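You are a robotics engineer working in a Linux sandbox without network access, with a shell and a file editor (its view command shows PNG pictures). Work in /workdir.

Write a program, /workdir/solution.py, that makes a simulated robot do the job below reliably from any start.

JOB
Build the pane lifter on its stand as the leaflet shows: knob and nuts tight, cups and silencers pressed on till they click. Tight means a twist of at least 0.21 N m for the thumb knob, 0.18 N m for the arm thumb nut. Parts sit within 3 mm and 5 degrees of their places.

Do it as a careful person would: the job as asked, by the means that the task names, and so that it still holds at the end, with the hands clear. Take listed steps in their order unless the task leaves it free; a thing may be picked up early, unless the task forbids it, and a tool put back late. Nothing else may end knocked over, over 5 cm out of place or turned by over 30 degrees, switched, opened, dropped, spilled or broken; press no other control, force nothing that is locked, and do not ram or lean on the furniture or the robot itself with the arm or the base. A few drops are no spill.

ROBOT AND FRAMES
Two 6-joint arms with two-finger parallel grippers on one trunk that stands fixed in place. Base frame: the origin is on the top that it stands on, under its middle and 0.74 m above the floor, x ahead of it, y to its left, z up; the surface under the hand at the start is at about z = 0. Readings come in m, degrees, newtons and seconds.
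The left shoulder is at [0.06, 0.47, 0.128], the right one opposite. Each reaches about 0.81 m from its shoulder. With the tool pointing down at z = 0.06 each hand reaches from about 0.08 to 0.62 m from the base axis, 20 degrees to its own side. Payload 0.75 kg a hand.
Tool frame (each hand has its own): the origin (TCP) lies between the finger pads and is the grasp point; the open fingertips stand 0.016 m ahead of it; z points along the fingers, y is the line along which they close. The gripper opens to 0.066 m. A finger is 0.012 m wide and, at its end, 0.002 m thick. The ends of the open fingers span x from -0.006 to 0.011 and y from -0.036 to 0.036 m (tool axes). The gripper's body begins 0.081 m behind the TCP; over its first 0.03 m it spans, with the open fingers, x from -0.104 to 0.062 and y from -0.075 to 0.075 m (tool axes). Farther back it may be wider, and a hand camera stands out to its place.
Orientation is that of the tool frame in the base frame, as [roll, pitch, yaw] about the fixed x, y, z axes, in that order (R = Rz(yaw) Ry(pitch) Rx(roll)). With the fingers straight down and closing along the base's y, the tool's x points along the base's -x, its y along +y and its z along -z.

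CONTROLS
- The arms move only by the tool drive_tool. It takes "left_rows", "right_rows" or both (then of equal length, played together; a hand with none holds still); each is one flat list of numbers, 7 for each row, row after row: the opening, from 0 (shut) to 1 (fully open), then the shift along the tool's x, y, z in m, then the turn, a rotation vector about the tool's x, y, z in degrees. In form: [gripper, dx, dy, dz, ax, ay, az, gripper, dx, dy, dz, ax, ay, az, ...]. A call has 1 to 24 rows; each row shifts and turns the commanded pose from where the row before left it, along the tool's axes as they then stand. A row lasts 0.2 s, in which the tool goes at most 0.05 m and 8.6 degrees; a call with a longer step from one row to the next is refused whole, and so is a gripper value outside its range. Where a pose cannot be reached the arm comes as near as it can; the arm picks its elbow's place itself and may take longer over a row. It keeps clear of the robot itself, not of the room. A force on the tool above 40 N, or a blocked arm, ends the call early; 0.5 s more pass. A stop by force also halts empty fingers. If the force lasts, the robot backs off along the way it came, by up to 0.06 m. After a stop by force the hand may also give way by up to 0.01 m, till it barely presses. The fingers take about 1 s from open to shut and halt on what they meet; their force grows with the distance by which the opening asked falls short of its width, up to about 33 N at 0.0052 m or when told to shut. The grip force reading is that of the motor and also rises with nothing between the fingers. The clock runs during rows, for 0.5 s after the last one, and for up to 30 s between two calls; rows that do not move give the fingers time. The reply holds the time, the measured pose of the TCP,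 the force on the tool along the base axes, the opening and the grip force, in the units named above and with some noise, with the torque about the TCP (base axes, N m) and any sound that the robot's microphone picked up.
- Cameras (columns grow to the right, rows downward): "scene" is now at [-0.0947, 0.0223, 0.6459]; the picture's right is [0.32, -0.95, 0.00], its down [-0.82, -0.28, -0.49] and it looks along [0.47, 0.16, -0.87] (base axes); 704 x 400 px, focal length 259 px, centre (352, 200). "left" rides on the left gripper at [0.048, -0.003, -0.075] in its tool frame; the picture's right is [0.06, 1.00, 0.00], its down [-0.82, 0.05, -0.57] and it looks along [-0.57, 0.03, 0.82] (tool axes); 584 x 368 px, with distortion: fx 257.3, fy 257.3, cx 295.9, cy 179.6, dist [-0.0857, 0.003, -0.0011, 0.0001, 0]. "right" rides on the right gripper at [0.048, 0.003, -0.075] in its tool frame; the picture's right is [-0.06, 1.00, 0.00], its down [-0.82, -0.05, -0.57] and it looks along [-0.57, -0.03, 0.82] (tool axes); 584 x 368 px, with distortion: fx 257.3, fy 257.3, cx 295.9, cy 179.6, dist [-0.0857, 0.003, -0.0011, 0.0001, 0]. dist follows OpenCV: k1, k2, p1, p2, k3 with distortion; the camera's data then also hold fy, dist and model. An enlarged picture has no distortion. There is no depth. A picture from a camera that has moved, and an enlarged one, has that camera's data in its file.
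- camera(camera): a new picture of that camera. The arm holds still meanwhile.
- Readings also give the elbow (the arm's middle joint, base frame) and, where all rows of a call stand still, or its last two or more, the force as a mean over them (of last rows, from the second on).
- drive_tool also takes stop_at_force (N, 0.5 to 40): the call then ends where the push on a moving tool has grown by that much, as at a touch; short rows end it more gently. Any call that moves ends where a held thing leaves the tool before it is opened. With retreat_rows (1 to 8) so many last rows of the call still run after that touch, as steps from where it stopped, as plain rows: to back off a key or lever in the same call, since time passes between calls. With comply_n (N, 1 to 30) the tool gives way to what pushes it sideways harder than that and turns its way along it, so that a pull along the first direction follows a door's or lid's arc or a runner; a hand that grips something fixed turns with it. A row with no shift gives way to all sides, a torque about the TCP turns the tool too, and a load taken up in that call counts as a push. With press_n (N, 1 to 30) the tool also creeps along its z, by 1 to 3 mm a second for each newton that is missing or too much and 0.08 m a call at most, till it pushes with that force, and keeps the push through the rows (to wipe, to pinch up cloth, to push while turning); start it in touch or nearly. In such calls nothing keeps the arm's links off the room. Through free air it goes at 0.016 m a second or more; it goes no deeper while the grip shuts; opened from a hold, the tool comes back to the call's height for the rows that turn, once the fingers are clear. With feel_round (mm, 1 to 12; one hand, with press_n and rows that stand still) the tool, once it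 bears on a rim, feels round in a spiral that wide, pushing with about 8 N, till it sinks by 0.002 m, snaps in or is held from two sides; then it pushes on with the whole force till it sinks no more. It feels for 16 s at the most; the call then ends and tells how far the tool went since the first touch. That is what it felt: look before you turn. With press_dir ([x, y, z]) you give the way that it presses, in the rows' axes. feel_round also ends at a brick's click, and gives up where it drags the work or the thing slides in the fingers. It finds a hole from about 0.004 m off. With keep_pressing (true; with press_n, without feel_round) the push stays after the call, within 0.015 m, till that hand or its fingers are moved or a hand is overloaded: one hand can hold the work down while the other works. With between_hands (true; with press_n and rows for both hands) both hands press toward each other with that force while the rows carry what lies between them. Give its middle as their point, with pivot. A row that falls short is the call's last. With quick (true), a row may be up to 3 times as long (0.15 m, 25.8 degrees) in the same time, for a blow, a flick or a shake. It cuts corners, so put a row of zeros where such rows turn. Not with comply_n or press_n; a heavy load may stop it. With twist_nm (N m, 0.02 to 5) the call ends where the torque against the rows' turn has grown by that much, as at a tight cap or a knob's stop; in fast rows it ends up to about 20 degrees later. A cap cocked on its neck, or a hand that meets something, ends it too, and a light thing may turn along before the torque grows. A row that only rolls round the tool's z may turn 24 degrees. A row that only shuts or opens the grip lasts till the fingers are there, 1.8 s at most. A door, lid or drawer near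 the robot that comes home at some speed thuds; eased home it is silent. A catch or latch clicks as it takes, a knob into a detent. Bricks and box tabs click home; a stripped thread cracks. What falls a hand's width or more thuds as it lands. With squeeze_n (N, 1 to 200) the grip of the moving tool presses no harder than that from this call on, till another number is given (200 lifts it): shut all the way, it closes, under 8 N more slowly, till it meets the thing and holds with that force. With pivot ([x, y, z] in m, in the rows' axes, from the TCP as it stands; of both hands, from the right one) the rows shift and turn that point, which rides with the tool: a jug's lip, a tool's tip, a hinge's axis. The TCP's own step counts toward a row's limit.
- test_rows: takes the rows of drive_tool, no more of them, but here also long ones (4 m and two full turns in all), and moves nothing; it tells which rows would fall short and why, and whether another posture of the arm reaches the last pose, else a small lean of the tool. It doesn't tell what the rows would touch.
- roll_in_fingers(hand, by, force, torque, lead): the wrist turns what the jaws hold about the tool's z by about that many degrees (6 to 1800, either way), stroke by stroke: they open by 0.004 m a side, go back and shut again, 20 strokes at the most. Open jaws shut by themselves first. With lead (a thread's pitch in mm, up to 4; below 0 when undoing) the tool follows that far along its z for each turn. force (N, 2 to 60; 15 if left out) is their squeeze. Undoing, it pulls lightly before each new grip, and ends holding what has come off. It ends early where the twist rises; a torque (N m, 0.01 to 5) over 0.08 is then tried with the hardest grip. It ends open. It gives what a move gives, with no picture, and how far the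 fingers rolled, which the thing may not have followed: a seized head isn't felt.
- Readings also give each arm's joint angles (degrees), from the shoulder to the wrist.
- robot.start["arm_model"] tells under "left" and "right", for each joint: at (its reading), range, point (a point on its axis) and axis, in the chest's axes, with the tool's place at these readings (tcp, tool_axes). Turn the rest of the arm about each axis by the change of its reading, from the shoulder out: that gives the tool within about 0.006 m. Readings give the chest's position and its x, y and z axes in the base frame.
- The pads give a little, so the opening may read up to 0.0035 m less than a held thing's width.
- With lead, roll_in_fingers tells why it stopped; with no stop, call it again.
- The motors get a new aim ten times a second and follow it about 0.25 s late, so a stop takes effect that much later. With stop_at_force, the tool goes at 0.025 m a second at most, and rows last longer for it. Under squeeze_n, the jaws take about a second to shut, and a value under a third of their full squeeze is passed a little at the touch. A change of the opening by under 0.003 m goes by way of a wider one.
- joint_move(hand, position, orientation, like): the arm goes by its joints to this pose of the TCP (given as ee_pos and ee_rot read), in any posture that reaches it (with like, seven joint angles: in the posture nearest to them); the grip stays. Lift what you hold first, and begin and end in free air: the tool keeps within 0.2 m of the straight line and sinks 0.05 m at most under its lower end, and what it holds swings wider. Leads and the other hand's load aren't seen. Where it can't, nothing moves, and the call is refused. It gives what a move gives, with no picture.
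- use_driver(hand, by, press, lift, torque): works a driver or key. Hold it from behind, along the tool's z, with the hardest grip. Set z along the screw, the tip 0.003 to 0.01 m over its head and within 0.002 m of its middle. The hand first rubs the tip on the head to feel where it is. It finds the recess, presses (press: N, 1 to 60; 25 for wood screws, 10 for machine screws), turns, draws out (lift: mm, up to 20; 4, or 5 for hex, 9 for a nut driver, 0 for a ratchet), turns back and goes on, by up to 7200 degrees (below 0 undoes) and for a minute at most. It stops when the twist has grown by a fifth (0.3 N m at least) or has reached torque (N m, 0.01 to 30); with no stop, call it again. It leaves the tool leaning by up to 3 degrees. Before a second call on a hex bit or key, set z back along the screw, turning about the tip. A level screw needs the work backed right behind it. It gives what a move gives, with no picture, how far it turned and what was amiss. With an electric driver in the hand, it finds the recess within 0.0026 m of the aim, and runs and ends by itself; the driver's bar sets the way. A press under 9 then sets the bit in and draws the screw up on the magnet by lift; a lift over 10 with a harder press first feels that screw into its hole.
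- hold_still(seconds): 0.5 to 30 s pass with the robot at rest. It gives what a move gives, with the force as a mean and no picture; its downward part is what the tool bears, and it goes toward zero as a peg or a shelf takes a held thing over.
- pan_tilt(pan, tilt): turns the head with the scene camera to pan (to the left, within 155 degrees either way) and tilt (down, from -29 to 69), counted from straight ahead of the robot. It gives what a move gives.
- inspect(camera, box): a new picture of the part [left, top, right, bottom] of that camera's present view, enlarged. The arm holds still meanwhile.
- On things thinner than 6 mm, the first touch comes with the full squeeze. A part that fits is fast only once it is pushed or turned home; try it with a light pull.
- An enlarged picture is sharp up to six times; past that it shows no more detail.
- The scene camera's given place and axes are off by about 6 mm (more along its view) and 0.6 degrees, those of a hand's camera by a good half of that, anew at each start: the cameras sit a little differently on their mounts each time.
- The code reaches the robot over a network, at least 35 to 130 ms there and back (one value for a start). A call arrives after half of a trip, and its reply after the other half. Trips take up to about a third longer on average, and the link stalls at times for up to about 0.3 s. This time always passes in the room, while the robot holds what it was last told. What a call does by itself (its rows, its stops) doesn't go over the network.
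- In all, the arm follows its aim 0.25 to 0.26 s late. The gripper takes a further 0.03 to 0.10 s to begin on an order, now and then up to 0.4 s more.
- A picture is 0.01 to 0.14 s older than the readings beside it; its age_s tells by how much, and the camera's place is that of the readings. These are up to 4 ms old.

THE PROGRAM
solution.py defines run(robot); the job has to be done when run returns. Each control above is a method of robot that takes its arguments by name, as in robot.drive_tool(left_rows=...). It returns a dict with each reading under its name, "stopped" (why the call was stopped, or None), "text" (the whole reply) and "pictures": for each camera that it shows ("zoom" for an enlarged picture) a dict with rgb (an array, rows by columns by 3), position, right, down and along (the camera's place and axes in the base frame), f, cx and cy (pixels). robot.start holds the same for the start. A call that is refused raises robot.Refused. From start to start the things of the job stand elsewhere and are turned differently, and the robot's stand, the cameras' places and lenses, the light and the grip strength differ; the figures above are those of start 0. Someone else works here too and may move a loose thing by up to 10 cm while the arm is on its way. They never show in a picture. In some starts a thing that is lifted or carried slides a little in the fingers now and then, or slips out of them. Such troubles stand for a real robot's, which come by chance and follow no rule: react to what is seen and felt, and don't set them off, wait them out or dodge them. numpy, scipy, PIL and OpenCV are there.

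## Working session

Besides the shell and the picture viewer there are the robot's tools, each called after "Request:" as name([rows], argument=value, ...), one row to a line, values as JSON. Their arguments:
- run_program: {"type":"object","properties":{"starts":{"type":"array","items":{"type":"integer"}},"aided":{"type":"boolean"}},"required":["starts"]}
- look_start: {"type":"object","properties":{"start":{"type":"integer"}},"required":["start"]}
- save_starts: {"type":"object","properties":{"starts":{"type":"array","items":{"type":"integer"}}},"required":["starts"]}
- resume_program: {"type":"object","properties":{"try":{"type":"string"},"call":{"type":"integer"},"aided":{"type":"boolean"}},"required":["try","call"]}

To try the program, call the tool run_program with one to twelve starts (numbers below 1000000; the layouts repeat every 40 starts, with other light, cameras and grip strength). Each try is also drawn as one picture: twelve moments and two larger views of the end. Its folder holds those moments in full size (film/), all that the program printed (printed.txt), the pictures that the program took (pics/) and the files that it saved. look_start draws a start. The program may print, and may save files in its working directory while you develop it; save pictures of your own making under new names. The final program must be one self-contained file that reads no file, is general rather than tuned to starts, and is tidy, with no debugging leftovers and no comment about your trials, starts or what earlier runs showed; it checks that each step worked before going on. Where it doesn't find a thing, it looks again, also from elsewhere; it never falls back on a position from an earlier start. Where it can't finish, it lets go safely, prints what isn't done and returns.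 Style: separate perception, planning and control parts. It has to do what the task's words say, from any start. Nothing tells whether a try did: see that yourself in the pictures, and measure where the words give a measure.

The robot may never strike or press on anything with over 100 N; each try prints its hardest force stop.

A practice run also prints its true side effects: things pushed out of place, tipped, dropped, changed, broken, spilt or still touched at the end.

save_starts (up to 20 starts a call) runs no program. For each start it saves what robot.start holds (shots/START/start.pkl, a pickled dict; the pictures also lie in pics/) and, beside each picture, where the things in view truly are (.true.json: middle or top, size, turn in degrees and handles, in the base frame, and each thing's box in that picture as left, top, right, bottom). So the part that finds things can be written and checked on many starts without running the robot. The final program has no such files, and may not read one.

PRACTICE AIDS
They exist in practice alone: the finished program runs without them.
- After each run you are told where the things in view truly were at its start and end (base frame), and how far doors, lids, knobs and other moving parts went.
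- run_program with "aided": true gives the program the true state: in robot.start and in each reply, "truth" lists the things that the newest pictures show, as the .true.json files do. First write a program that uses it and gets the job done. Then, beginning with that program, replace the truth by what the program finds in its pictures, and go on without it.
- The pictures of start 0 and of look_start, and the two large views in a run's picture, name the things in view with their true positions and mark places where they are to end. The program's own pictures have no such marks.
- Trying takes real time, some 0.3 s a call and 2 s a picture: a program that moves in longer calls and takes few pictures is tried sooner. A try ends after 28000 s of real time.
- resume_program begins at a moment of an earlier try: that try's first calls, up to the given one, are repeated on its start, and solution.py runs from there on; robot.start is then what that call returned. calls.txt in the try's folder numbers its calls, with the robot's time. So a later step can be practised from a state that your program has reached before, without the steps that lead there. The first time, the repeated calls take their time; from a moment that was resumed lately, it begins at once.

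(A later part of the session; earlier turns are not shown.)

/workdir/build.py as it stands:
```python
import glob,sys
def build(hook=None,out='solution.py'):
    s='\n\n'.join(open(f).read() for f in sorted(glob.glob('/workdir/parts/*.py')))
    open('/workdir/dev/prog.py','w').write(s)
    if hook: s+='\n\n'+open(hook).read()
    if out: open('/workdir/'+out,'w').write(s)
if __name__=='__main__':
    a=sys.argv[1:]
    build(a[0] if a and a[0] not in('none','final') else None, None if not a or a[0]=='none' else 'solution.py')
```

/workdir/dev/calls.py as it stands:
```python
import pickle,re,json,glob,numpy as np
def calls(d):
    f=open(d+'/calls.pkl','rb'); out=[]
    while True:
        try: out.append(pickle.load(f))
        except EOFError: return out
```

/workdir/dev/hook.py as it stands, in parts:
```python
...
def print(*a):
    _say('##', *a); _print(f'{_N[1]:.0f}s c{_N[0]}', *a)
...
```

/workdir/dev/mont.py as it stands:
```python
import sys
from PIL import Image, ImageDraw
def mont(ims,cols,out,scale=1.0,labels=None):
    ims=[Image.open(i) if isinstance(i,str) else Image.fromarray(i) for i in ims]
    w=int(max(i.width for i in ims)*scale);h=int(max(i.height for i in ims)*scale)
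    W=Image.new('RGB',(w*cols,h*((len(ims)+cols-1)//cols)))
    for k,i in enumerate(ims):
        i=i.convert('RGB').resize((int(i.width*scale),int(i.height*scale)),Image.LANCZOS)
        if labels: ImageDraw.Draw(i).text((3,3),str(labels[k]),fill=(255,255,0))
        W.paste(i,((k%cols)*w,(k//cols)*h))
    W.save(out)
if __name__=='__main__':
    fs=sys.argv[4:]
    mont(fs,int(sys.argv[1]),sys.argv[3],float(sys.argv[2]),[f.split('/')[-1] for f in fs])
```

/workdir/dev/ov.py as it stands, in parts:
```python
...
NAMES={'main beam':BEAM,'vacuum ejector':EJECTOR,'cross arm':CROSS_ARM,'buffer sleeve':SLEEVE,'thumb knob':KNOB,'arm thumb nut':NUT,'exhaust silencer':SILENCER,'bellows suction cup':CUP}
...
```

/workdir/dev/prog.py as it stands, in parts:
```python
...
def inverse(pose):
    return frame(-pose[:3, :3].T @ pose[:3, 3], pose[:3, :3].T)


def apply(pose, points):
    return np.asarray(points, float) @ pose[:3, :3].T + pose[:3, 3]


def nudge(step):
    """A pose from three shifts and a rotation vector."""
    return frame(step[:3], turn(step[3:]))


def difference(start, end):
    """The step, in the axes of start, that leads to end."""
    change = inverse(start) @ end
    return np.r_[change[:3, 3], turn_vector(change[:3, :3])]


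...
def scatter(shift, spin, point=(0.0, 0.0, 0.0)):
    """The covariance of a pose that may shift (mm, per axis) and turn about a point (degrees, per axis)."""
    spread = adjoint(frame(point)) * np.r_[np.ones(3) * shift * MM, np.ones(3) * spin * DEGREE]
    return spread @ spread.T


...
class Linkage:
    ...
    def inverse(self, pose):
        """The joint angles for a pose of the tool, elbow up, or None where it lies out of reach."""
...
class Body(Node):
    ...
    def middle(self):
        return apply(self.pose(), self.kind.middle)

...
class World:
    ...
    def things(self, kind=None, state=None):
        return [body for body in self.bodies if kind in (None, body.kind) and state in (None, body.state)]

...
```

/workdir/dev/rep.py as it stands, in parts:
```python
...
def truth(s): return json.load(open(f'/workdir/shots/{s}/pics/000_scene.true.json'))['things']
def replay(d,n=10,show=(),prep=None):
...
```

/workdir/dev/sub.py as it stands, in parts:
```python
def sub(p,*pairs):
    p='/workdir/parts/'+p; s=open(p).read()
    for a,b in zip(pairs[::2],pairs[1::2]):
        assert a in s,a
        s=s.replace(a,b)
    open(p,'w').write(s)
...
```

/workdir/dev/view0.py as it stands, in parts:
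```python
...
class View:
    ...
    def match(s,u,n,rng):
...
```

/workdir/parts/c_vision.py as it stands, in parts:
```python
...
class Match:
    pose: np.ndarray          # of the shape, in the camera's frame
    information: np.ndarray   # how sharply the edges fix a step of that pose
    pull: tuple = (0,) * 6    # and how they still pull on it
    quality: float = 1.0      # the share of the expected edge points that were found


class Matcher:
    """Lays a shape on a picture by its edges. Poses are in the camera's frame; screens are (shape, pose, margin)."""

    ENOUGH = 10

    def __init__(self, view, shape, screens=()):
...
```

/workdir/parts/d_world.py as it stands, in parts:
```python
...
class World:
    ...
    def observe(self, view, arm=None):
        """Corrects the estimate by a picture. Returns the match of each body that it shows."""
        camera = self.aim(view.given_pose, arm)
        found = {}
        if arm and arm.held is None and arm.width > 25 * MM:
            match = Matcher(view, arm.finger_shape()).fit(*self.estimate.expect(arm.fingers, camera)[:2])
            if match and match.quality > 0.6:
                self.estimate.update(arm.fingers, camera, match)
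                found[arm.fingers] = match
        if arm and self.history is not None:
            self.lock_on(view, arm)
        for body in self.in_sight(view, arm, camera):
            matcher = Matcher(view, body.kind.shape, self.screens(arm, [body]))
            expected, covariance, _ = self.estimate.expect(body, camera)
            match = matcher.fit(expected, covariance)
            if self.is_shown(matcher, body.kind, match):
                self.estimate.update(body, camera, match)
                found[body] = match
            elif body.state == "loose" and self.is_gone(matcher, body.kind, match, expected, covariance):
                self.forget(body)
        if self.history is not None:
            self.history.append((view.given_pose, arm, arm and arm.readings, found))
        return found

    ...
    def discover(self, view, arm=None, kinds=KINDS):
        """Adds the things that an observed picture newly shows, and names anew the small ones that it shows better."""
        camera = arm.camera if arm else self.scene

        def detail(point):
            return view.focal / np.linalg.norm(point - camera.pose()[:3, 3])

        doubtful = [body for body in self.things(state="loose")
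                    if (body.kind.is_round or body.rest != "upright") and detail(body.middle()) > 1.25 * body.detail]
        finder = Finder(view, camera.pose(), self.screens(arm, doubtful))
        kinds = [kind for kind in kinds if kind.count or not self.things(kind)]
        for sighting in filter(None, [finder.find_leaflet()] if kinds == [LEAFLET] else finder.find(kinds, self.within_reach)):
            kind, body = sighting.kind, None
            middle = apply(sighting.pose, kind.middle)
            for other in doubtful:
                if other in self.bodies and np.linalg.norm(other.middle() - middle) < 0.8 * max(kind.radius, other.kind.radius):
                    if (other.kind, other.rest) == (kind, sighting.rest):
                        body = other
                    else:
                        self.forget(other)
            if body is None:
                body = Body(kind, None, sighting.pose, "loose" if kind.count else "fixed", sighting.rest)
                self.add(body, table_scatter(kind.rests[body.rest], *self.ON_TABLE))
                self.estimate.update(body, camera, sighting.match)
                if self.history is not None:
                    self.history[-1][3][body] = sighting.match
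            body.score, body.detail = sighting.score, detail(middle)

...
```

```bash
cd /workdir; sed -n 260,500p parts/g_job.py; cat dev/rep.py
```

```text
    def fetch(self, place, bodies, aside=False):
        grasp = self.planner.fetch(place, bodies, aside)
        if grasp is None:
            for body in bodies:
                self.scout.visit(self.scout.nearest_arm(body.middle()), body.middle(), 0, 0.18)
            raise Setback(f"there is no way to take a {place.kind.name}")
        self.pick(grasp)

    def pick(self, grasp):
        arm, body, kind, hand = grasp.arm, grasp.body, grasp.body.kind, self.hands[grasp.arm]

        def tool_at(height):
            return self.planner.near(arm, shifted(body.pose() @ grasp.local, grasp.way * height))

        self.planner.failures.setdefault(body, []).append(tool_at(0)[:3, :3])
        hand.opening = self.planner.opening(kind)
        self.scout.go(arm, tool_at(self.planner.HOVER))
        self.sight(arm, body)
        if not self.planner.is_clear(grasp):
            raise Setback(f"the way to the {kind.name} is not clear")
        for height in (28 * MM, 15 * MM, 5 * MM):
            hand.step(tool_at(height))
        self.sight(arm, body)
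        hand.reach(tool_at(0), 0.7 * MM)
        hand.relax()
        hand.set_opening(0)
        if abs(arm.width - kind.width) > 2.5 * MM + 0.06 * kind.width:
            self.world.unsettle(body)
            raise Setback(f"the fingers closed to {arm.width / MM:.0f} mm, which is no {kind.name}")
        held = in_fingers(kind, inverse(arm.tool()) @ body.pose())
        self.world.move(body, arm.fingers, held, "held", scatter(*self.GRIPPED, kind.grip_point))
        self.deliveries = 0
        self.rise(arm, self.planner.HOVER, grasp.way)
        del self.planner.failures[body]

    def sight(self, arm, body):
        """Makes sure by a close look that a loose part is where and what it was taken for."""
        found = self.scout.look(arm, around=True)
        if body in self.world.bodies and body not in found:
            self.world.unsettle(body)
            found = self.scout.look(arm)
        if body not in found or body not in self.world.bodies:
            if body in self.world.bodies:
                self.world.forget(body)
                self.scout.look(arm, around=True)
            raise Setback(f"the {body.kind.name} is not as it was seen")

    # Bringing it somewhere -------------------------------------------------------------

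    def bring(self, arm, aside):
        self.deliveries += 1
        delivery = self.planner.deliver(arm, self.first_place(arm.held.kind), arm.held.local, aside)[1]
        if delivery is None:
            raise Setback(f"there is nowhere to bring the {arm.held.kind.name}")
        if delivery.place:
            self.mount(arm, delivery)
        else:
            self.put_down(arm, delivery)

    def put_down(self, arm, delivery):
        body = arm.held
        self.scout.go(arm, self.aim(arm, delivery, self.planner.HOVER))
        self.check_load(arm)
        self.scout.look(arm, around=True)
        if Space(self.world).around(body.kind.shape, delivery.pose) < 8 * MM:
            raise Setback("the chosen spot on the table is taken")
        self.hands[arm].step(self.aim(arm, delivery, 20 * MM))
        self.hands[arm].reach(self.aim(arm, delivery, 7 * MM), 1 * MM, tries=2)
        self.lower(arm, delivery, 7 * MM, -3 * MM, 0)
        self.let_go(arm, body.kind)
        body.rest, body.detail = delivery.rest, 0.0
        pose = shifted(delivery.pose, (body.pose() - delivery.pose)[:3, 3] * (1, 1, 0))
        spread = table_scatter(body.kind.rests[body.rest], (3, 3, 0.3), (0.4, 0.4, 4))
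        self.world.move(body, None, pose, "loose", spread)
        self.rise(arm, self.planner.HOVER)
        self.sight(arm, body)

    def mount(self, arm, delivery):
        place, body = delivery.place, arm.held
        for other in self.world.things(state="mounted"):
            self.world.estimate.loosen(other, scatter(*self.NUDGED))
        self.scout.go(arm, self.aim(arm, delivery, place.entries[0] + 30 * MM))
        if not self.check_load(arm):
            raise Setback(f"the {body.kind.name} cannot be made out in the fingers")
        try:
            self.insert(arm, delivery)
        except Setback:
            self.hands[arm].relax()
            if not self.still_holds(arm):
                self.seat(place, body)
            raise
        self.seat(place, body)
        if place.twist:
            self.screw(arm, place)
        else:
            self.let_go(arm, place.kind)
        self.confirm(arm, place)

    def seat(self, place, body):
        place.body = body
        self.world.move(body, place.base.body, place.local, "mounted", scatter(*self.SEATED))

    def confirm(self, arm, place):
        """Lifts the open hand off a part and sees whether that sits in its place."""
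        place.is_done = place.clicks
        self.rise(arm, self.planner.HOVER)
        if place.body in self.scout.look(arm) and place.is_filled():
            place.is_done = True
        if not place.is_done:
            raise Setback(f"the {place.name} does not seem to sit right")

    # Putting it on ---------------------------------------------------------------------

    def insert(self, arm, delivery):
        """Brings the held part down to its seat or its thread, and presses it home if it is one that clicks."""
        place = delivery.place
        self.link.sounds.clear()
        self.hands[arm].step(self.aim(arm, delivery, place.entries[0] + 14 * MM))
        ends = [entry + 3 * MM for entry in place.entries[1:]] + [place.thread - 2 * MM]
        for entry, end in zip(place.entries, ends):
            enough = max(end + 4 * MM, entry - 4 * MM if place.clicks else entry - 8 * MM if place.kind is SLEEVE else 0)
            self.enter(arm, delivery, entry, end, enough)
        if not self.link.has_clicked():
            self.check_load(arm)
            aside, height, angle = place.misfit(arm.held)
            if aside > 4 * MM or height > enough + 1 * MM or angle > 10 * DEGREE:
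                raise Setback(f"the {place.name} has not gone on straight")
        if place.clicks:
            self.press(arm, delivery)

    def enter(self, arm, delivery, entry, end, enough):
        """Lowers the held part past a height at which it may catch, and tries a little to the side where it does."""
        hand, place = self.hands[arm], delivery.place
        is_free = entry == place.entries[0]
        for delivery.offset in self.OFFSETS:
            hand.reach(self.aim(arm, delivery, entry + 4 * MM), 0.8 * MM, tries=3 if is_free else 1)
            self.world.estimate.loosen(arm.held, scatter(*self.CARRIED, place.kind.grip_point) / 9)
            self.scout.look(arm)
            hand.reach(self.aim(arm, delivery, entry + 2.5 * MM), 0.4 * MM, tries=4 if is_free else 1)
            self.lower(arm, delivery, entry + 2.5 * MM, end, entry - 4 * MM)
            if place.misfit(arm.held)[1] > enough:
                self.feel(arm, delivery, entry, end)
            if place.misfit(arm.held)[1] < enough:
                return
            hand.relax()
        raise Setback(f"the {place.name} keeps catching")

    def feel(self, arm, delivery, entry, end):
        """Rubs a part that has caught in growing circles, and follows it down where it drops in."""
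        place = delivery.place
        caught = place.misfit(arm.held)[1]
        if caught > entry + 3 * MM:
            raise Setback(f"something is in the way of the {place.name}")
        for radius in (1.8 * MM, 3 * MM):
            self.hands[arm].rub(radius)
            height = place.misfit(arm.held)[1]
            if height < caught - 1.3 * MM:
                delivery.offset = (arm.held.pose() - place.seat())[:2, 3]
                self.lower(arm, delivery, height, end, entry - 4 * MM)
                return

    def press(self, arm, delivery):
        """Presses ever harder till the part clicks. Where no click is heard, a light pull tells if it is fast."""
        hand, place = self.hands[arm], delivery.place
        for pushes in ((6, 12, 18), (12, 24)):
            for push in pushes:
                if not self.link.has_clicked():
                    hand.step(self.aim(arm, delivery, -1 * MM), push=push)
            if not self.link.has_clicked():
                hand.rub(1.5 * MM)
            if self.link.has_clicked() or place.misfit(arm.held)[1] < 2 * MM and self.is_fast(arm):
                return
        raise Setback(f"the {place.name} does not click")

    def is_fast(self, arm):
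        self.hands[arm].relax()
        return self.hands[arm].step(shifted(arm.tool(), UP * 4 * MM))[2] > 2 * MM

    def screw(self, arm, place):
        """Turns the gripped part on stroke by stroke until it is tight, and lets go of it."""
        hand, stroke = self.hands[arm], self.planner.STROKE
        for _ in range(14):
            is_tight = not hand.roll(stroke, twist=0.1) and self.tighten(hand, place)
            self.let_go(arm, place.kind)
            if is_tight:
                return
            hand.roll(-stroke)
            self.regrip(arm, place)
        raise Setback(f"the {place.name} does not get tight")

    def regrip(self, arm, place):
        hand, goal = self.hands[arm], self.planner.screwing(arm, place, heading(arm.tool()) + math.pi)
        error = goal[:3, 3] - arm.tool()[:3, 3]
        if np.hypot(*error[:2]) > 1.5 * MM or abs(error[2]) > 2.5 * MM:
            hand.reach(goal, 1 * MM, 1.8 * MM)
            hand.relax()
        hand.set_opening(0)
        if abs(arm.width - place.kind.width) > 4 * MM:
            raise Setback(f"the fingers have missed the {place.name}")

    def tighten(self, hand, place):
        """Turns on in small steps. True once the twist is well over what is asked, or the fingers slip above it."""
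        twists = [0.0]
        while len(twists) < 26 and hand.aim[5] < self.planner.STROKE + 8 * DEGREE:
            hand.roll(hand.aim[5] + 3 * DEGREE)
            twists.append(hand.twist() - place.twist)
            if np.mean(twists[-2:]) > 0.11 or sum(twist > 0.05 for twist in twists) > 8:
                return True
        return False

    def resume_screwing(self, arm, place):
        hand, out = self.hands[arm], place.seat()[:3, 3] - arm.linkage.shoulder

        def tool_at(height):
            return self.planner.near(arm, shifted(self.planner.screwing(arm, place, math.atan2(out[1], out[0])), UP * height))

        hand.opening = self.planner.opening(place.kind)
        self.scout.go(arm, tool_at(self.planner.HOVER))
        self.scout.look(arm)
        for height in (28 * MM, 15 * MM, 5 * MM):
            hand.step(tool_at(height))
        self.regrip(arm, place)
        hand.step(arm.tool(), push=4)
        self.seat(place, place.body)
        self.screw(arm, place)
        self.confirm(arm, place)


def run(robot):
    job = Job(robot)
    try:
        job.work()
    except (Unfinished, Setback) as reason:
        print(f"Stopping: {reason}")
    job.finish()
"""replays the scan and calibration of a full run"""
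from ov import *
from calls import calls
import os,re
def pictures(d):
    for f in sorted(glob.glob(d+'/pics/*.json')):
        if os.path.basename(f).startswith('000'): continue
        p=json.load(open(f)); p={k:(np.array(v) if isinstance(v,list) else v) for k,v in p.items()}
        p['rgb']=cv2.imread(f[:-4]+'png')[...,::-1].copy(); yield p
def truth(s): return json.load(open(f'/workdir/shots/{s}/pics/000_scene.true.json'))['things']
def replay(d,n=10,show=(),prep=None):
    C=calls(d); S=dict(C[0][3]); S['pictures']={k:{a:np.array(b) if isinstance(b,list) else b for a,b in json.load(open(f'{d}/pics/000_{k}.json')).items()} for k in('left','right')}
    W=World(S); P=pictures(d); k=0; ims=[]; W.forgot=0; fg=W.forget
    def forget(b): W.forgot+=1; fg(b)
    W.forget=forget
    if prep: prep(W)
    for i,name,a,r in C[1:]:
        if name in('camera','inspect'):
            v=View(next(P)); arm=W.arms.get(a['camera']); f=W.observe(v,arm)
            if name=='camera' and not arm:
                for kinds in ([LEAFLET],[STAND],[BEAM,EJECTOR,CROSS_ARM]): W.discover(v,kinds=kinds)
            else: W.discover(v,arm)
            if i in show: ims.append(overlay(W,v,arm,f))
            k+=arm is not None
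            if k==n: break
        else:
            for arm in W.arms.values(): arm.take(r)
    W.q=[[round(float(m.quality),2) for b,m in f.items() if isinstance(b,Body)] for _,a,_,f in W.history if a]; W.kept=list(W.history); W.settle()
    return W,ims
def errs(W,T):
    E=[]
    for t in T:
        bs=W.things(NAMES[t['name']]); c=np.array(t['centre'][:2])
        if bs:
            e=min((b.middle()[:2]-c for b in bs),key=np.linalg.norm)
            if np.linalg.norm(e)<.06: E.append(e*1000)
    E=np.array(E); return f'n{len(E)} mean {E.mean(0)} sd {E.std(0)} forgot {W.forgot} bodies {len(W.things(state="loose"))}'
def arms(W):
    for a in W.arms.values(): print('   ',a.side[0],np.degrees(a.joints.errors[:6]),np.degrees(a.joints.errors[7:11])*10,'base',difference(flat(*a.linkage.shoulder),a.base.local@flat(*a.linkage.shoulder))*([1000]*3+[57.3]*3),'fing',difference(np.eye(4),a.fingers.local)[:3]*1000,'cam',difference(a.mount,a.camera.local)*([1000]*3+[57.3]*3))
def pin(W,T):
    """ties the bodies to their true places"""
    E=W.estimate
    for t in T:
        c=np.array(t['centre'][:2]); bs=W.things(NAMES[t['name']])
        if not bs or t['tilt']: continue
        b=min(bs,key=lambda b:np.linalg.norm(b.middle()[:2]-c))
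        if np.linalg.norm(b.middle()[:2]-c)<.06 and b.rest=='upright':
            b.local=flat(*c,0,heading(b.local)); E.priors[b]=table_scatter(np.eye(4),(.4,.4,.1),(.1,.1,15))
    for _ in range(2): W.history=W.kept; W.settle()
if __name__=='__main__':
    for s in sys.argv[1].split(','):
        W,_=replay(f'/workdir/runs/036_start{s}'); T=truth(s); print(s,errs(W,T),[(len(q),q[:1]) for q in W.q]); arms(W)
        if len(sys.argv)>2:
            pin(W,T); print('  pinned',errs(W,T)); arms(W)
            for a in W.arms.values():
                o=[]
                for x,y in((.2,.25),(.4,.4),(.5,.2),(.3,0),(.15,0)):
                    R=frame((x,y*np.sign(a.linkage.shoulder[1]),.03),downward(0)); o.append((a.tool(a.linkage.inverse(R))-R)[:3,3]*1000)
                print('     tip',*o)
```

```bash
cd /workdir; python3 build.py none; cd dev; cat ov.py; cat > tr12.py <<'E'
from rep import *
s=sys.argv[1]
def prep(W):
    E=W.estimate; up=E.update
    def update(b,c,m):
        up(b,c,m)
        if c is W.scene:
            d=difference(np.eye(4),W.scene.local)*([1000]*3+[57.3]*3)
            print(f'{b.kind.name:12s} q{m.quality:.2f}',d,b.middle()*1000)
    E.update=update
W,_=replay(f'/workdir/runs/036_start{s}',1,prep=prep)
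E
OMP_NUM_THREADS=1 python3 tr12.py 12 | head -70
```

```text
import sys,pickle,time,json,glob; sys.path.insert(0,'/workdir/dev')
from prog import *
from mont import mont
np.set_printoptions(precision=1,suppress=True,linewidth=200)
def overlay(W,v,arm=None,found=None,k=1):
    im=cv2.resize(v.rgb,None,fx=k,fy=k,interpolation=cv2.INTER_CUBIC); cam=arm.camera if arm else W.scene; C=inverse(cam.pose())
    items=[(b,Matcher(v,b.kind.shape,W.screens(arm,[b]))) for b in W.bodies]+([(arm.fingers,Matcher(v,arm.finger_shape()))] if arm else [])
    for b,m in items:
        u=m.samples(C@b.pose(),4)[1]
        ok=found is None or b in found
        for x in u: im[int((x[1]+.5)*k),int((x[0]+.5)*k)]=(255,0,255) if ok else (0,255,255)
        if len(u) and isinstance(b,Body) and b.state!='robot':
            p=(u.mean(0)*k+[12,-8]).astype(int); t=b.kind.name.split()[-1][:3]+('' if b.rest=='upright' else '-'+b.rest[:2])+(' %.2f'%found[b].quality if found and b in found else '')
            cv2.putText(im,t,tuple(p.tolist()),cv2.FONT_HERSHEY_SIMPLEX,.35,(255,255,0),1)
    return im
NAMES={'main beam':BEAM,'vacuum ejector':EJECTOR,'cross arm':CROSS_ARM,'buffer sleeve':SLEEVE,'thumb knob':KNOB,'arm thumb nut':NUT,'exhaust silencer':SILENCER,'bellows suction cup':CUP}
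def score(W,truth):
    out=[]; used=set(); errs=[]
    for t in truth:
        k=NAMES.get(t['name'])
        if k is None: continue
        c=np.array(t['centre']); bs=[b for b in W.things(state='loose') if np.linalg.norm((b.middle()-c)[:2])<.025]
        if not bs: out.append(f"miss {k.name} {c[:2]*1000}"); continue
        b=min(bs,key=lambda b:np.linalg.norm(b.middle()-c)); used.add(b)
        if b.kind is not k or (b.rest!='upright')!=(t['tilt']>30): out.append(f"wrong {k.name}->{b.kind.name},{b.rest} {b.score:.2f} {c[:2]*1000}")
        else: errs.append(np.linalg.norm((b.middle()-c)[:2])*1000)
    out+=[f'false {b.kind.name},{b.rest} {b.score:.2f} {b.middle()[:2]*1000}' for b in W.things(state='loose') if b not in used]
    return f'n{len(errs)} err {np.mean(errs):.1f}/{np.max(errs):.1f} minscore {min(b.score for b in used):.2f} '+'; '.join(out)
leaflet      q0.94 [ 0.  -0.5 -1.6 -0.1 -0.1  0.1] [645.2  56.1 119.8]
stand        q0.95 [-0.  -0.4 -6.7 -0.3 -0.1  0. ] [341.1  24.3   3.4]
ejector      q0.91 [ 0.  -0.5 -7.8 -0.4 -0.1  0. ] [463.2 129.6  11. ]
main beam    q0.97 [ 0.  -1.  -9.9 -0.5 -0.1  0.1] [ 95.2 243.1   5.8]
cross arm    q0.94 [  0.   -0.9 -10.4  -0.6  -0.1   0.1] [359.6 247.2   5.7]
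cross arm    q0.92 [ -0.   -0.8 -11.   -0.6  -0.1   0. ] [305.7 144.2   5.7]
cross arm    q0.84 [  0.    0.6 -14.4  -0.7  -0.    0. ] [304.2 144.7   5.7]
cross arm    q0.76 [  0.    2.2 -15.8  -0.7  -0.   -0. ] [352.8 246.8   5.7]
stand        q0.85 [  0.1   1.6 -21.2  -1.   -0.1   0. ] [329.6  24.3   3.4]
thumb knob   q0.98 [  0.1   1.6 -21.8  -1.   -0.1   0. ] [191.3  52.8  13.3]
stand        q0.84 [ -0.    2.  -27.1  -1.2   0.   -0. ] [325.3  23.3   3.5]
cross arm    q0.88 [  0.    2.6 -28.5  -1.3   0.   -0.1] [293.2 145.5   5.8]
cross arm    q0.84 [ -0.    3.4 -29.3  -1.3   0.   -0.1] [341.5 248.    5.7]
ejector      q0.68 [  0.    4.4 -29.9  -1.2  -0.   -0.1] [444.5 131.3  11. ]
thumb knob   q0.98 [  0.    4.6 -30.2  -1.2   0.   -0.1] [183.6  52.1  13.3]
sleeve       q0.97 [  0.    4.4 -30.6  -1.3   0.   -0.1] [ 258.2 -161.6   12. ]
sleeve       q0.97 [ -0.    4.3 -30.8  -1.3   0.   -0.1] [212.8 -53.9  12. ]
suction cup  q0.90 [ -0.    4.5 -31.1  -1.3   0.   -0.1] [ 466.5 -343.9   21.2]
suction cup  q0.96 [ -0.1   4.7 -31.4  -1.3   0.   -0.1] [ 314.4 -285.6   21.2]
thumb nut    q0.93 [ -0.1   4.8 -31.6  -1.3   0.   -0.1] [ 317.9 -102.9   11.4]
thumb nut    q0.84 [ -0.1   4.9 -31.8  -1.3   0.   -0.1] [ 396.3 -170.    11.4]
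stand        q0.88 [ -0.1   4.9 -32.   -1.3   0.   -0.2] [320.7  23.6   3.5]
suction cup  q0.94 [ -0.1   4.9 -32.3  -1.3   0.   -0.2] [ 313.8 -286.    21.2]
suction cup  q0.92 [ -0.1   5.3 -32.6  -1.3   0.1  -0.2] [ 465.7 -344.8   21.2]
sleeve       q0.97 [ -0.1   5.3 -32.9  -1.3   0.1  -0.2] [210.9 -54.5  12. ]
sleeve       q0.97 [ -0.1   5.2 -33.2  -1.4   0.1  -0.2] [ 256.3 -162.4   12. ]
thumb nut    q0.93 [ -0.1   5.1 -33.3  -1.4   0.1  -0.2] [ 316.7 -103.2   11.4]
thumb nut    q0.88 [ -0.1   5.2 -33.4  -1.4   0.1  -0.2] [ 395.2 -170.3   11.4]
silencer     q0.93 [ -0.1   5.3 -33.3  -1.4   0.1  -0.2] [ 301.2 -356.8   19.6]
silencer     q0.97 [ -0.1   5.5 -33.3  -1.3   0.1  -0.2] [ 253.4 -373.4   19.5]
holder       q0.63 [ -0.1   5.8 -33.3  -1.3   0.1  -0.2] [ 394.7 -367.4    6. ]
main beam    q0.81 [  0.1   6.2 -33.7  -1.3  -0.   -0.3] [ 70.5 247.    5.8]
cross arm    q0.87 [  0.2   6.5 -33.8  -1.3  -0.1  -0.4] [287.1 147.1   5.8]
cross arm    q0.84 [  0.1   6.5 -34.   -1.3  -0.1  -0.3] [335.8 249.7   5.7]
stand        q1.00 [  0.1   6.7 -34.3  -1.3  -0.1  -0.3] [318.2  24.9   3.5]
thumb knob   q0.96 [  0.1   6.7 -34.3  -1.3  -0.1  -0.3] [179.4  52.5  13.3]
suction cup  q0.98 [  0.1   6.8 -34.4  -1.3  -0.1  -0.3] [117.4  76.6  21.2]
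main beam    q0.93 [  0.1   7.3 -34.2  -1.3  -0.1  -0.4] [ 69.2 248.4   5.8]
stand        q0.99 [  0.2   7.4 -34.4  -1.3  -0.1  -0.4] [317.8  25.6   3.5]
cross arm    q0.91 [  0.2   7.4 -34.7  -1.3  -0.1  -0.4] [286.  147.6   5.8]
cross arm    q0.91 [  0.2   7.4 -34.8  -1.3  -0.1  -0.4] [334.4 250.5   5.7]
suction cup  q0.98 [  0.2   7.5 -34.9  -1.3  -0.1  -0.4] [116.4  76.8  21.3]
thumb knob   q0.96 [  0.2   7.6 -35.   -1.3  -0.1  -0.4] [178.4  52.9  13.3]
suction cup  q0.87 [  0.2   7.8 -35.1  -1.3  -0.1  -0.4] [ 312.6 -284.4   21.2]
sleeve       q0.97 [  0.2   7.7 -35.1  -1.3  -0.1  -0.4] [208.7 -53.   12. ]
sleeve       q1.00 [  0.2   7.6 -35.2  -1.3  -0.1  -0.4] [ 254.8 -160.8   12. ]
thumb nut    q0.92 [  0.2   7.6 -35.2  -1.3  -0.1  -0.4] [ 315.1 -101.2   11.4]
sleeve       q1.00 [  0.2   7.6 -35.1  -1.3  -0.1  -0.4] [129.1  -3.8  12. ]
sleeve       q1.00 [  0.2   7.6 -35.1  -1.3  -0.1  -0.4] [106.7 -88.1  12. ]
silencer     q0.97 [  0.2   7.7 -35.1  -1.3  -0.1  -0.4] [ 253.1 -371.6   19.5]
silencer     q0.97 [  0.2   7.8 -35.2  -1.3  -0.1  -0.4] [ 300.9 -354.9   19.6]
suction cup  q0.92 [  0.2   7.8 -35.2  -1.3  -0.1  -0.4] [ 312.5 -284.2   21.2]
sleeve       q1.00 [  0.2   7.9 -35.2  -1.3  -0.1  -0.4] [106.5 -88.   12. ]
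sleeve       q0.97 [  0.2   7.8 -35.2  -1.3  -0.1  -0.4] [208.6 -52.8  12. ]
sleeve       q1.00 [  0.2   7.8 -35.2  -1.3  -0.1  -0.4] [ 254.7 -160.6   12. ]
thumb nut    q0.95 [  0.2   7.8 -35.2  -1.3  -0.1  -0.4] [ 314.9 -101.    11.4]
stand        q1.00 [  0.2   7.7 -35.3  -1.3  -0.1  -0.4] [317.1  25.8   3.5]
suction cup  q0.96 [  0.3   7.8 -35.1  -1.3  -0.1  -0.4] [ 173.8 -312.6   21.3]
leaflet      q0.94 [ -2.9   3.9 -31.1  -1.4  -0.4  -0.3] [612.7  66.8 124.7]
stand        q0.95 [ -2.9   4.5 -30.5  -1.4  -0.4  -0.4] [319.   32.3   3.5]
ejector      q0.91 [ -2.9   4.4 -31.4  -1.4  -0.4  -0.4] [440.3 140.4  11. ]
main beam    q0.97 [ -3.1   5.3 -24.5  -1.   -0.1  -0.5] [ 76.9 246.4   5.8]
cross arm    q0.94 [ -3.2   5.4 -25.   -1.   -0.1  -0.5] [342.3 252.    5.7]
cross arm    q0.92 [ -3.2   5.4 -25.5  -1.   -0.   -0.5] [289.5 148.3   5.8]
cross arm    q0.84 [ -3.1   6.8 -26.8  -1.1  -0.1  -0.5] [289.6 149.2   5.8]
cross arm    q0.76 [ -3.1   8.4 -27.5  -1.   -0.1  -0.5] [337.9 252.5   5.7]
stand        q0.85 [ -3.1   8.2 -29.9  -1.1  -0.2  -0.4] [319.   29.2   3.5]
stand        q0.84 [ -3.1   8.6 -33.4  -1.3  -0.1  -0.5] [316.3  29.    3.5]
cross arm    q0.88 [ -3.    9.  -34.6  -1.3  -0.2  -0.5] [283.4 151.3   5.8]
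cross arm    q0.84 [ -3.    9.8 -35.2  -1.3  -0.2  -0.5] [330.9 254.3   5.8]
```

```bash
cd /workdir/dev; cat > tr13.py <<'E'
from rep import *
from scipy.optimize import least_squares
for s in sys.argv[1].split(','):
    W,_=replay(f'/workdir/runs/036_start{s}',1); T=truth(s)
    est=difference(np.eye(4),W.scene.local)*([1000]*3+[57.3]*3)
    # true camera from thing positions as seen from the estimated camera
    H=W.kept[0][0]; C=H@W.scene.local; P=[];U=[]
    for t in T:
        bs=W.things(NAMES[t['name']]); c=np.array(t['centre'])
        if not bs or t['tilt']: continue
        b=min(bs,key=lambda b:np.linalg.norm(b.middle()[:2]-c[:2]))
        if np.linalg.norm(b.middle()[:2]-c[:2])>.06: continue
        q=apply(inverse(C),b.middle()); P.append([*c[:2],b.middle()[2]]); U.append(q[:2]/q[2])
    P=np.array(P);U=np.array(U)
    def res(x,fs=1):
        q=apply(inverse(H@nudge(x[:6])),P); return ((q[:,:2]/q[:,2:]*(1+(x[6] if len(x)>6 else 0))-U)*259).ravel()
    r=least_squares(res,np.zeros(6),loss='soft_l1',f_scale=.3); r2=least_squares(res,np.zeros(7),loss='soft_l1',f_scale=.3)
    print(s,'est',est,'true',r.x*([1000]*3+[57.3]*3),'rms %.2f'%np.sqrt(np.mean(r.fun**2)),len(P),'| f free',r2.x*([1000]*3+[57.3]*3+[100]),'rms %.2f'%np.sqrt(np.mean(r2.fun**2)))
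E
OMP_NUM_THREADS=1 python3 tr13.py 12,1,2,3,4,5,6,7,9,10
```

```text
12 est [ -1.7   8.7 -35.8  -1.3  -0.4  -0.7] true [ -5.4  -3.5 -14.7   0.5  -0.1   0.5] rms 4.03 16 | f free [ -6.5  -2.2 -34.5   0.6   0.    0.5   2.6] rms 4.01
1 est [ 1.9  7.1 -1.2 -0.5  0.1  0.7] true [ 1.5  2.9  2.7 -0.9  0.   0.5] rms 0.11 16 | f free [ 1.5  3.   2.1 -0.9  0.   0.5  0.1] rms 0.11
2 est [ 2.2 -2.1 -3.7 -0.3 -0.5  0.6] true [ 2.1 -1.2  0.1 -0.1 -0.7  0.7] rms 0.09 16 | f free [ 2.1 -1.2  0.5 -0.1 -0.7  0.7 -0.1] rms 0.09
3 est [ 0.7 -0.5 -7.5 -0.1  0.2 -0.8] true [-0.7 -1.9 -1.2  0.4  0.4 -0.4] rms 0.11 16 | f free [-0.7 -1.8 -1.8  0.5  0.4 -0.4  0.1] rms 0.11
4 est [  2.8   0.3 -12.4  -0.7   0.3  -0.3] true [ 1.3  0.7 -9.5 -0.4  0.5 -0.7] rms 0.10 16 | f free [ 1.2  0.4 -8.2 -0.4  0.5 -0.7 -0.2] rms 0.10
5 est [ 5.2  7.2 -0.  -0.4  0.3  0.6] true [ 3.5  0.2  5.  -0.8  0.1  0. ] rms 0.13 16 | f free [ 3.8  0.6 -0.7 -0.7  0.   0.   0.8] rms 0.13
6 est [ 0.5 -0.  -9.3 -0.4 -0.3 -0.8] true [ 1.4 -2.5 -3.3 -0.2 -0.2 -0.3] rms 0.13 15 | f free [ 1.4 -2.5 -3.  -0.2 -0.2 -0.3 -0. ] rms 0.13
7 est [-0.1 -2.3 -7.1 -0.6 -0.1  0. ] true [ 0.8 -1.4 -1.9 -0.4  0.2  0.4] rms 0.08 16 | f free [ 0.8 -1.5 -1.8 -0.4  0.2  0.4 -0. ] rms 0.08
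9 est [ 6.7 -6.7 -3.1 -0.2  0.1  0.1] true [ 1.8 -2.1  0.   0.2 -0.   0.4] rms 0.32 16 | f free [ 1.7 -3.7 11.   0.  -0.   0.4 -1.4] rms 0.32
10 est [  8.  -10.9  -3.5  -0.3   0.3  -0. ] true [ 0.3 -4.2  0.1  0.6  0.4 -0.1] rms 0.11 16 | f free [ 0.3 -3.9 -1.8  0.7  0.4 -0.1  0.3] rms 0.11
```

```bash
cd /workdir/dev; cat > e1.py <<'E'
from sub import *
sub('c_vision.py','''    quality: float = 1.0      # the share of the expected edge points that were found
''','''    quality: float = 1.0      # the share of the expected edge points that were found

    def bearing(self):
        """The match without what size and foreshortening tell, which a distant camera misjudges for all things alike."""
        eye = np.r_[inverse(self.pose)[:3, 3], 0, 0, 0]
        keep = np.linalg.inv(np.eye(6) + self.information @ (np.outer(eye, eye) / 10 + scatter(0, np.array([10, 10, 0]))))
        return Match(self.pose, keep @ self.information, keep @ self.pull, self.quality)
''')
sub('d_world.py','''                self.estimate.update(body, camera, match)
                found[body] = match
''','''                found[body] = match if arm else match.bearing()
                self.estimate.update(body, camera, found[body])
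''','''                self.estimate.update(body, camera, sighting.match)
                if self.history is not None:
                    self.history[-1][3][body] = sighting.match
''','''                match = sighting.match if arm else sighting.match.bearing()
                self.estimate.update(body, camera, match)
                if self.history is not None:
                    self.history[-1][3][body] = match
''')
E
cat sub.py; python3 e1.py; cd ..; python3 build.py none; cd dev; (OMP_NUM_THREADS=1 python3 rep.py 12,1,2,3,4 | grep -v '^   ' > a.txt &  OMP_NUM_THREADS=1 python3 rep.py 5,6,7,9,10 | grep -v '^   ' > b.txt; wait); cat a.txt b.txt
```

```text
def sub(p,*pairs):
    p='/workdir/parts/'+p; s=open(p).read()
    for a,b in zip(pairs[::2],pairs[1::2]):
        assert a in s,a
        s=s.replace(a,b)
    open(p,'w').write(s)
def between(p,a,b,new):
    p='/workdir/parts/'+p; s=open(p).read(); i=s.index(a); j=s.index(b,i) if b else len(s)
    open(p,'w').write(s[:i]+new+s[j:])
12 n16 mean [-3.3  0.5] sd [1.2 0.8] forgot 0 bodies 17 [(7, [0.93]), (10, [0.98]), (6, [0.95]), (3, [0.9]), (3, [0.9]), (11, [0.95]), (12, [0.93]), (5, [0.96]), (2, [0.9]), (2, [0.99])]
1 n16 mean [ 0.3 -3.5] sd [1.8 1.6] forgot 0 bodies 17 [(8, [0.94]), (8, [0.88]), (6, [0.94]), (4, [1.0]), (3, [0.69]), (7, [0.92]), (7, [0.78]), (3, [0.88]), (1, [0.84]), (2, [0.67])]
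2 n16 mean [-0.8  0. ] sd [1.4 1. ] forgot 0 bodies 17 [(8, [0.94]), (7, [0.96]), (6, [0.96]), (3, [0.83]), (3, [0.72]), (8, [0.94]), (5, [0.88]), (7, [0.94]), (4, [0.87]), (3, [0.9])]
3 n16 mean [-2.   2.1] sd [0.6 0.8] forgot 0 bodies 17 [(6, [0.92]), (6, [0.95]), (7, [0.95]), (5, [0.91]), (5, [1.0]), (9, [0.95]), (10, [0.86]), (5, [0.96]), (3, [0.76]), (3, [0.89])]
4 n16 mean [-2.5  0. ] sd [0.5 0.8] forgot 0 bodies 17 [(5, [0.95]), (5, [0.83]), (5, [0.85]), (9, [0.96]), (3, [0.85]), (11, [0.95]), (7, [0.93]), (6, [0.97]), (4, [0.73]), (2, [0.82])]
5 n16 mean [ 0.3 -3.3] sd [0.8 0.6] forgot 0 bodies 17 [(6, [0.88]), (8, [0.82]), (4, [0.88]), (4, [0.71]), (1, [0.74]), (7, [0.89]), (8, [0.74]), (3, [0.95]), (5, [0.65]), (2, [0.76])]
6 n16 mean [0.4 1.5] sd [1.6 1. ] forgot 0 bodies 17 [(10, [0.95]), (8, [0.9]), (6, [0.95]), (3, [0.71]), (2, [0.72]), (7, [0.94]), (10, [0.92]), (6, [0.96]), (2, [0.93]), (4, [0.89])]
7 n16 mean [1.2 3.2] sd [1.  0.9] forgot 0 bodies 17 [(6, [0.96]), (7, [0.96]), (7, [0.96]), (3, [0.88]), (7, [0.67]), (8, [0.89]), (10, [0.86]), (6, [0.93]), (0, []), (1, [0.81])]
9 n16 mean [0.7 1.3] sd [1.7 0.6] forgot 0 bodies 17 [(6, [0.89]), (7, [0.94]), (7, [0.97]), (4, [0.87]), (5, [0.71]), (9, [0.93]), (6, [0.8]), (7, [0.94]), (4, [0.81]), (2, [0.71])]
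10 n16 mean [ 1.8 -2.7] sd [1.5 0.9] forgot 0 bodies 17 [(7, [0.94]), (6, [0.91]), (6, [0.94]), (1, [0.92]), (5, [0.67]), (13, [0.95]), (11, [0.89]), (7, [0.92]), (2, [0.89]), (2, [0.71])]
```

```bash
cd /workdir/dev; cat mkw.py plan1.py plan3.py hook.py; ls *.pkl
```

```text
"""worlds for planner tests: truth for the 16 listed things, the run's log for the rest"""
import sys,json,pickle,re,glob
exec(open('/workdir/dev/prog.py').read())
N={'main beam':BEAM,'vacuum ejector':EJECTOR,'cross arm':CROSS_ARM,'buffer sleeve':SLEEVE,'thumb knob':KNOB,'arm thumb nut':NUT,'exhaust silencer':SILENCER,'bellows suction cup':CUP}
for d in sys.argv[1:]:
    s=d.split('start')[-1]; T=json.load(open(f'/workdir/shots/{s}/pics/000_scene.true.json'))['things']
    adds=[(m[1],np.array([float(m[3]),float(m[4])])/1000) for m in re.finditer(r'^\d+s c\d\d?  add (.*) (\w+) \[ *(\S+) +([-\d.]+) *\]',open(d+'/log.txt').read(),re.M)]
    out=[]; A=[];B=[]; rest=[]
    for t in T:
        k=N[t['name']]; r='lying' if t['tilt']>45 else 'upright'
        out.append((k.name,flat(*t['centre'][:2],0,np.radians(t['yaw']+90*(k is CROSS_ARM)))@k.rests[r],'loose',r,1.5))
    for n,p in adds:
        c=[(np.linalg.norm(o[1][:2,3]-p),o[1][:2,3]) for o in out if o[0]==n]
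        if c and min(c,key=lambda x:x[0])[0]<0.035: A.append(p); B.append(min(c,key=lambda x:x[0])[1])
        else: rest.append((n,p))
    M=np.linalg.lstsq(np.c_[A,np.ones(len(A))],np.array(B),rcond=None)[0]
    for n,p in rest:
        if n in('leaflet','stand','holder','suction cup') and sum(o[0]==n for o in out)<(4 if n=='suction cup' else 1):
            q=np.r_[p,1]@M
            if n=='leaflet': q=q-(0.0675,0)
            out.append((n,flat(*q),'loose' if n=='suction cup' else 'fixed','upright',1.5))
    print(s,len(out),[(o[0],(o[1][:2,3]*1000).round()) for o in out[16:]])
    pickle.dump(out,open(f'/workdir/dev/w{s}.pkl','wb'))
from v3 import *
for s in sys.argv[1].split(','):
    W=World(pickle.load(open(f'/workdir/shots/{s}/start.pkl','rb')))
    for n,T,st,rest,sc in pickle.load(open(f'/workdir/dev/w{s}.pkl','rb')):
        b=W.add(Body([k for k in KINDS+(LEAFLET,) if k.name==n][0],None,T,st,rest),scatter(1,1)); b.score=sc
    stand,places=leaflet_order(); stand.body=W.things(STAND)[0]; P=Planner(W,places); t=time.time()
    for a in W.arms.values(): a.joints.set(a.joints_for(P.parking(a)))
    def lean(T): return '%.0f'%np.degrees(math.acos(np.clip(-T[2,2],-1,1)))
    def go(a,T):
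        R=P.route(a,T)
        if R is None: print('NOROUTE',end=' '); a.joints.set(P.within_reach(a,T))
        else: a.joints.set(R[-1][-1])
    def do(place,bodies,aside):
        g=P.fetch(place,bodies,aside)
        if g is None: print('NOGRASP',place.name); return False
        a,b=g.arm,g.body; T=b.pose()@g.local; a.width=P.opening(b.kind); go(a,shifted(T,g.way*P.HOVER)); W.move(b,a.fingers,in_fingers(b.kind,inverse(g.local)),'held',scatter(1,1))
        c,d=P.deliver(a,place,b.local,aside)
        if d is None: print('NODELIVERY'); return False
        go(a,shifted(d.pose@inverse(b.local),UP*(place.entries[0]+.03 if d.place else P.HOVER)))
        print(f"{b.kind.name.split()[-1][:3]}:{a.side[0]}{lean(T)}{'' if g.way is UP else '/'}{'' if d.place else '>'+str((d.pose[:2,3]*100).round().astype(int))+d.rest[:2]}({c:.1f})",end=' ')
        if d.place: W.move(b,place.base.body,place.local,'mounted',scatter(1,1)); place.body=b
        else: W.move(b,None,d.pose,'loose',scatter(1,1)); b.rest=d.rest
        return True
    print(s,stand.pose()[:2,3]*1000)
    for b in W.things(state='loose'):
        if P.is_in_the_way(b): print('ASIDE',end=' '); do([p for p in places if p.kind is b.kind][0],[b],True)
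    for p in places:
        for i in range(5):
            if p.body or not W.things(p.kind,'loose') or not do(p,W.things(p.kind,'loose'),False): break
        if not p.body: print('FAIL',p.name)
    print('\n  t',time.time()-t)
import sys,pickle,time
exec(open('/workdir/dev/prog.py').read())
np.set_printoptions(precision=1, suppress=True, linewidth=250)
def world(s):
    W=World(pickle.load(open(f'/workdir/shots/{s}/start.pkl','rb')))
    for n,T,st,rest,sc in pickle.load(open(f'/workdir/dev/w{s}.pkl','rb')):
        b=W.add(Body([k for k in KINDS+(LEAFLET,) if k.name==n][0],None,T,st,rest),scatter(1,1)); b.score=sc
    stand,places=leaflet_order(); stand.body=W.things(STAND)[0]; P=Planner(W,places)
    for a in W.arms.values(): a.joints.set(a.joints_for(P.parking(a)))
    return W,P,places
if __name__=='__main__':
  for s in sys.argv[1].split(','):
    W,P,places=world(s); b=W.things(BEAM)[0]; a=W.arms['left']; sp=Space(W,b); print(s,'take',P.take(b,lambda a,h:0)[0])
    for tool in P.grasps(b):
        held=inverse(tool)@b.pose(); row=[]
        for rise in (0,0.045,0.07):
            T=shifted(tool,UP*rise); q=a.joints_for(T); sh,_,el,wr=a.linkage.chain(q)[1][:4]
            row.append('%s f%.0f g%.0f rob%.0f wr%.0f load%.0f ua%.0f'%('ok' if P.joints(a,T,1) is not None else 'J'+str(np.degrees(q).round()),1000*sp.around(finger_shape(0.044),T),1000*sp.around(GRIPPER_BODY,T),1000*(GRIPPER_BODY.distance(apply(inverse(T),sp.robot),.06)-sp.SHY),1000*(np.hypot(*(wr-sh)[:2])-0.135),1000*sp.around(b.kind.shape,T@held),1000*(b.kind.shape.distance(apply(inverse(T@held),np.linspace(sh,el,12)),.1)-.04)))
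        if tool[2,2]<-0.85: print('  ',' | '.join(row[::2]),'%.1f'%P.deliver(a,places[0],in_fingers(b.kind,held),False,1)[0])
import os, sys, time, pickle, traceback
np.set_printoptions(precision=1, suppress=True, linewidth=250)
_LOG = None; _N = [0, 0]; _JOB = [None]
def _say(*a):
    _LOG.write(f"{_N[1]:.0f}s c{_N[0]} " + " ".join(str(x) for x in a) + "\n"); _LOG.flush()
class _Proxy:
    def __init__(s, robot): s.robot = robot; s.start = robot.start; s.Refused = robot.Refused
    def __getattr__(s, name):
        def call(**k):
            _N[0] += 1
            r = getattr(s.robot, name)(**k)
            _N[1] = r.get('time', _N[1]); s.last = r
            pickle.dump((_N[0], name, k, {a: b for a, b in r.items() if a != 'pictures'}), _CALLS); _CALLS.flush()
            if r.get('heard'): _say('HEARD', r['heard'])
            if r.get('stopped'): _say('STOP', r['stopped'])
            return r
        return call
def _overlay(W, v, arm, found):
    im = v.rgb.copy(); cam = arm.camera if arm else W.scene; C = inverse(cam.pose())
    for b in W.in_sight(v, arm, cam)[:8]:
        u = Matcher(v, b.kind.shape, W.screens(arm, [b])).samples(C @ b.pose(), 5)[1]
        for x in u: im[int(x[1] + .5), int(x[0] + .5)] = (255, 0, 255) if b in found else (0, 255, 255)
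    return im
def _wrap(cls, name, before=None, after=None):
    f = getattr(cls, name)
    def g(self, *a, **k):
        if before: before(self, *a, **k)
        r = f(self, *a, **k)
        if after: after(self, r, *a, **k)
        return r
    setattr(cls, name, g)
def _short(b): return b.kind.name.split()[-1][:3] + {'loose': '', 'held': '*', 'mounted': '^'}.get(b.state, '') if isinstance(b, Body) else 'F'
def _held(arm):
    b = arm.held
    return f"held {apply(b.local, b.kind.grip_point) * 1000} {np.degrees(wrap(math.atan2(b.local[0, 2], b.local[2, 2]) - math.pi)):.1f} rx{np.degrees(b.local[1, 2]):.1f} w{arm.width * 1000:.1f}" if b else ''
def _obs(W, found, v, arm=None):
    _say(' look', arm.side[0] if arm else 's', ' '.join(f"{_short(b)}{m.quality:.2f}" for b, m in list(found.items())[:7]), _held(arm) if arm else '')
    cv2.imwrite(f'ov/{_N[0]:04d}.jpg', _overlay(W, v, arm, found)[..., ::-1], [cv2.IMWRITE_JPEG_QUALITY, 92])
def _mis(place, body):
    a, h, t = place.misfit(body); return f"aside {a * 1000:.1f} h {h * 1000:.1f} ang {np.degrees(t):.1f}"
_wrap(World, 'observe', after=_obs)
_wrap(World, 'add', after=lambda W, r, b, c: _LOG and b.state != 'robot' and _say(' add', b.kind.name, b.rest, b.middle()[:2] * 1000))
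_wrap(World, 'forget', before=lambda W, b: _say(' forget', b.kind.name, b.state, b.middle() * 1000))
_wrap(Job, 'pick', before=lambda J, g: _say('PICK', g.body.kind.name, g.body.rest, g.arm.side, g.body.middle() * 1000, 'lean %.0f' % np.degrees(math.acos(np.clip(-(g.body.pose() @ g.local)[2, 2], -1, 1))), '' if g.way is UP else g.way, 'cpu %.0f' % time.process_time()))
_wrap(Job, 'put_down', before=lambda J, a, d: _say('PUT', d.rest, d.pose[:2, 3] * 1000))
_wrap(Job, 'mount', before=lambda J, a, d: _say('MOUNT', d.place.name, a.side, d.pose[:3, 3] * 1000))
def _vec(a, p): return (a.tool()[:3, :3].T @ ((a.held.pose() - p.seat())[:3, 3] * (1, 1, 0)))[:2] * 1000
def _at(a, d): return '%s v %s' % (_mis(d.place, a.held), _vec(a, d.place)) if d.place else ''
_wrap(Job, 'lower', after=lambda J, r, a, d, s, e, g: _say(' lower %.1f -> %.1f:' % (s * 1000, e * 1000), ' '.join(_STEPS[-9:]), _at(a, d), 'F', _JOB[1].last[a.side + '_ft_force']), before=lambda *a: _STEPS.clear())
_wrap(Job, 'enter', after=lambda J, r, a, d, *x: _say(' entered', d.place.kind.name, _at(a, d), 'st %.3f' % a.linkage.stretch(a.linkage.forward(a.readings))))
def _rub(H, r, radius):
    a = H.arm
    _say(' rub %.1f' % (radius * 1000), 'd', difference(_RUB[0], a.tool())[:3] * 1000, 'F', _JOB[1].last[a.side + '_ft_force'])
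_RUB = [None]
_wrap(Hand, 'rub', before=lambda H, r: _RUB.__setitem__(0, H.arm.tool()), after=_rub)
def _pressed(J, r, a, d):
    _say(' pressed', _mis(d.place, a.held), J.link.sounds)
    if _PULL and J.link.has_clicked():
        if not J.is_fast(a): _say(' PULLED OUT?')
        J.hands[a].step(J.aim(a, d, -1 * MM), push=6); _say(' again', _mis(d.place, a.held), J.link.sounds)
_PULL = True
_wrap(Job, 'press', after=_pressed)
_wrap(Job, 'is_fast', after=lambda J, r, a: _say(' is_fast', r, _STEPS[-1], 'F', _JOB[1].last[a.side + '_ft_force']))
_wrap(Job, 'tighten', after=lambda J, r, h, p: _say(' tighten', r, ' '.join(_TW)), before=lambda *a: _TW.clear())
_wrap(Job, 'regrip', after=lambda J, r, a, p: _say(' regrip w%.1f' % (a.width * 1000), apply(inverse(a.tool()), apply(p.seat(), p.kind.grip_point)) * 1000))
_wrap(Job, 'confirm', after=lambda J, r, a, p: _say('DONE', p.name, _mis(p, p.body)))
_wrap(Job, 'mend', before=lambda J, p: _say('MEND', p.name, _mis(p, p.body)))
_STEPS = []; _TW = []
_wrap(Hand, 'step', after=lambda H, r, *a, **k: _STEPS.append('%.1f/%.1f' % (np.hypot(*r[:2]) * 1000, -r[2] * 1000)))
_wrap(Hand, 'reach', before=lambda *a, **k: _STEPS.clear(), after=lambda H, r, *a, **k: _say(' reach', ' '.join(_STEPS)))
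_wrap(Hand, 'roll', after=lambda H, r, *a, **k: _TW.append('%.0f:%.2f' % (np.degrees(H.arm.readings[5]), H.twist())))
_print = print
def print(*a):
    _say('##', *a); _print(f'{_N[1]:.0f}s c{_N[0]}', *a)
_run = run
def run(robot):
    global _LOG, _CALLS
    _CALLS = open('calls.pkl', 'wb'); pickle.dump((0, 'start', {}, {a: b for a, b in robot.start.items() if a != 'pictures'}), _CALLS)
    os.makedirs('ov', exist_ok=True); _LOG = open('log.txt', 'w'); _JOB.append(_Proxy(robot))
    try: _run(_JOB[1])
    except Exception: print(traceback.format_exc()[-900:])
    import resource; _print('cpu %.0f mem %.0f' % (time.process_time(), resource.getrusage(0).ru_maxrss / 1000))
ba_in.pkl
ba_out.pkl
cal1.pkl
finger.pkl
res.pkl
w0.pkl
w1.pkl
w10.pkl
w11.pkl
w12.pkl
w15.pkl
w18.pkl
w2.pkl
w3.pkl
w4.pkl
w5.pkl
w6.pkl
w7.pkl
w8.pkl
w9.pkl
```

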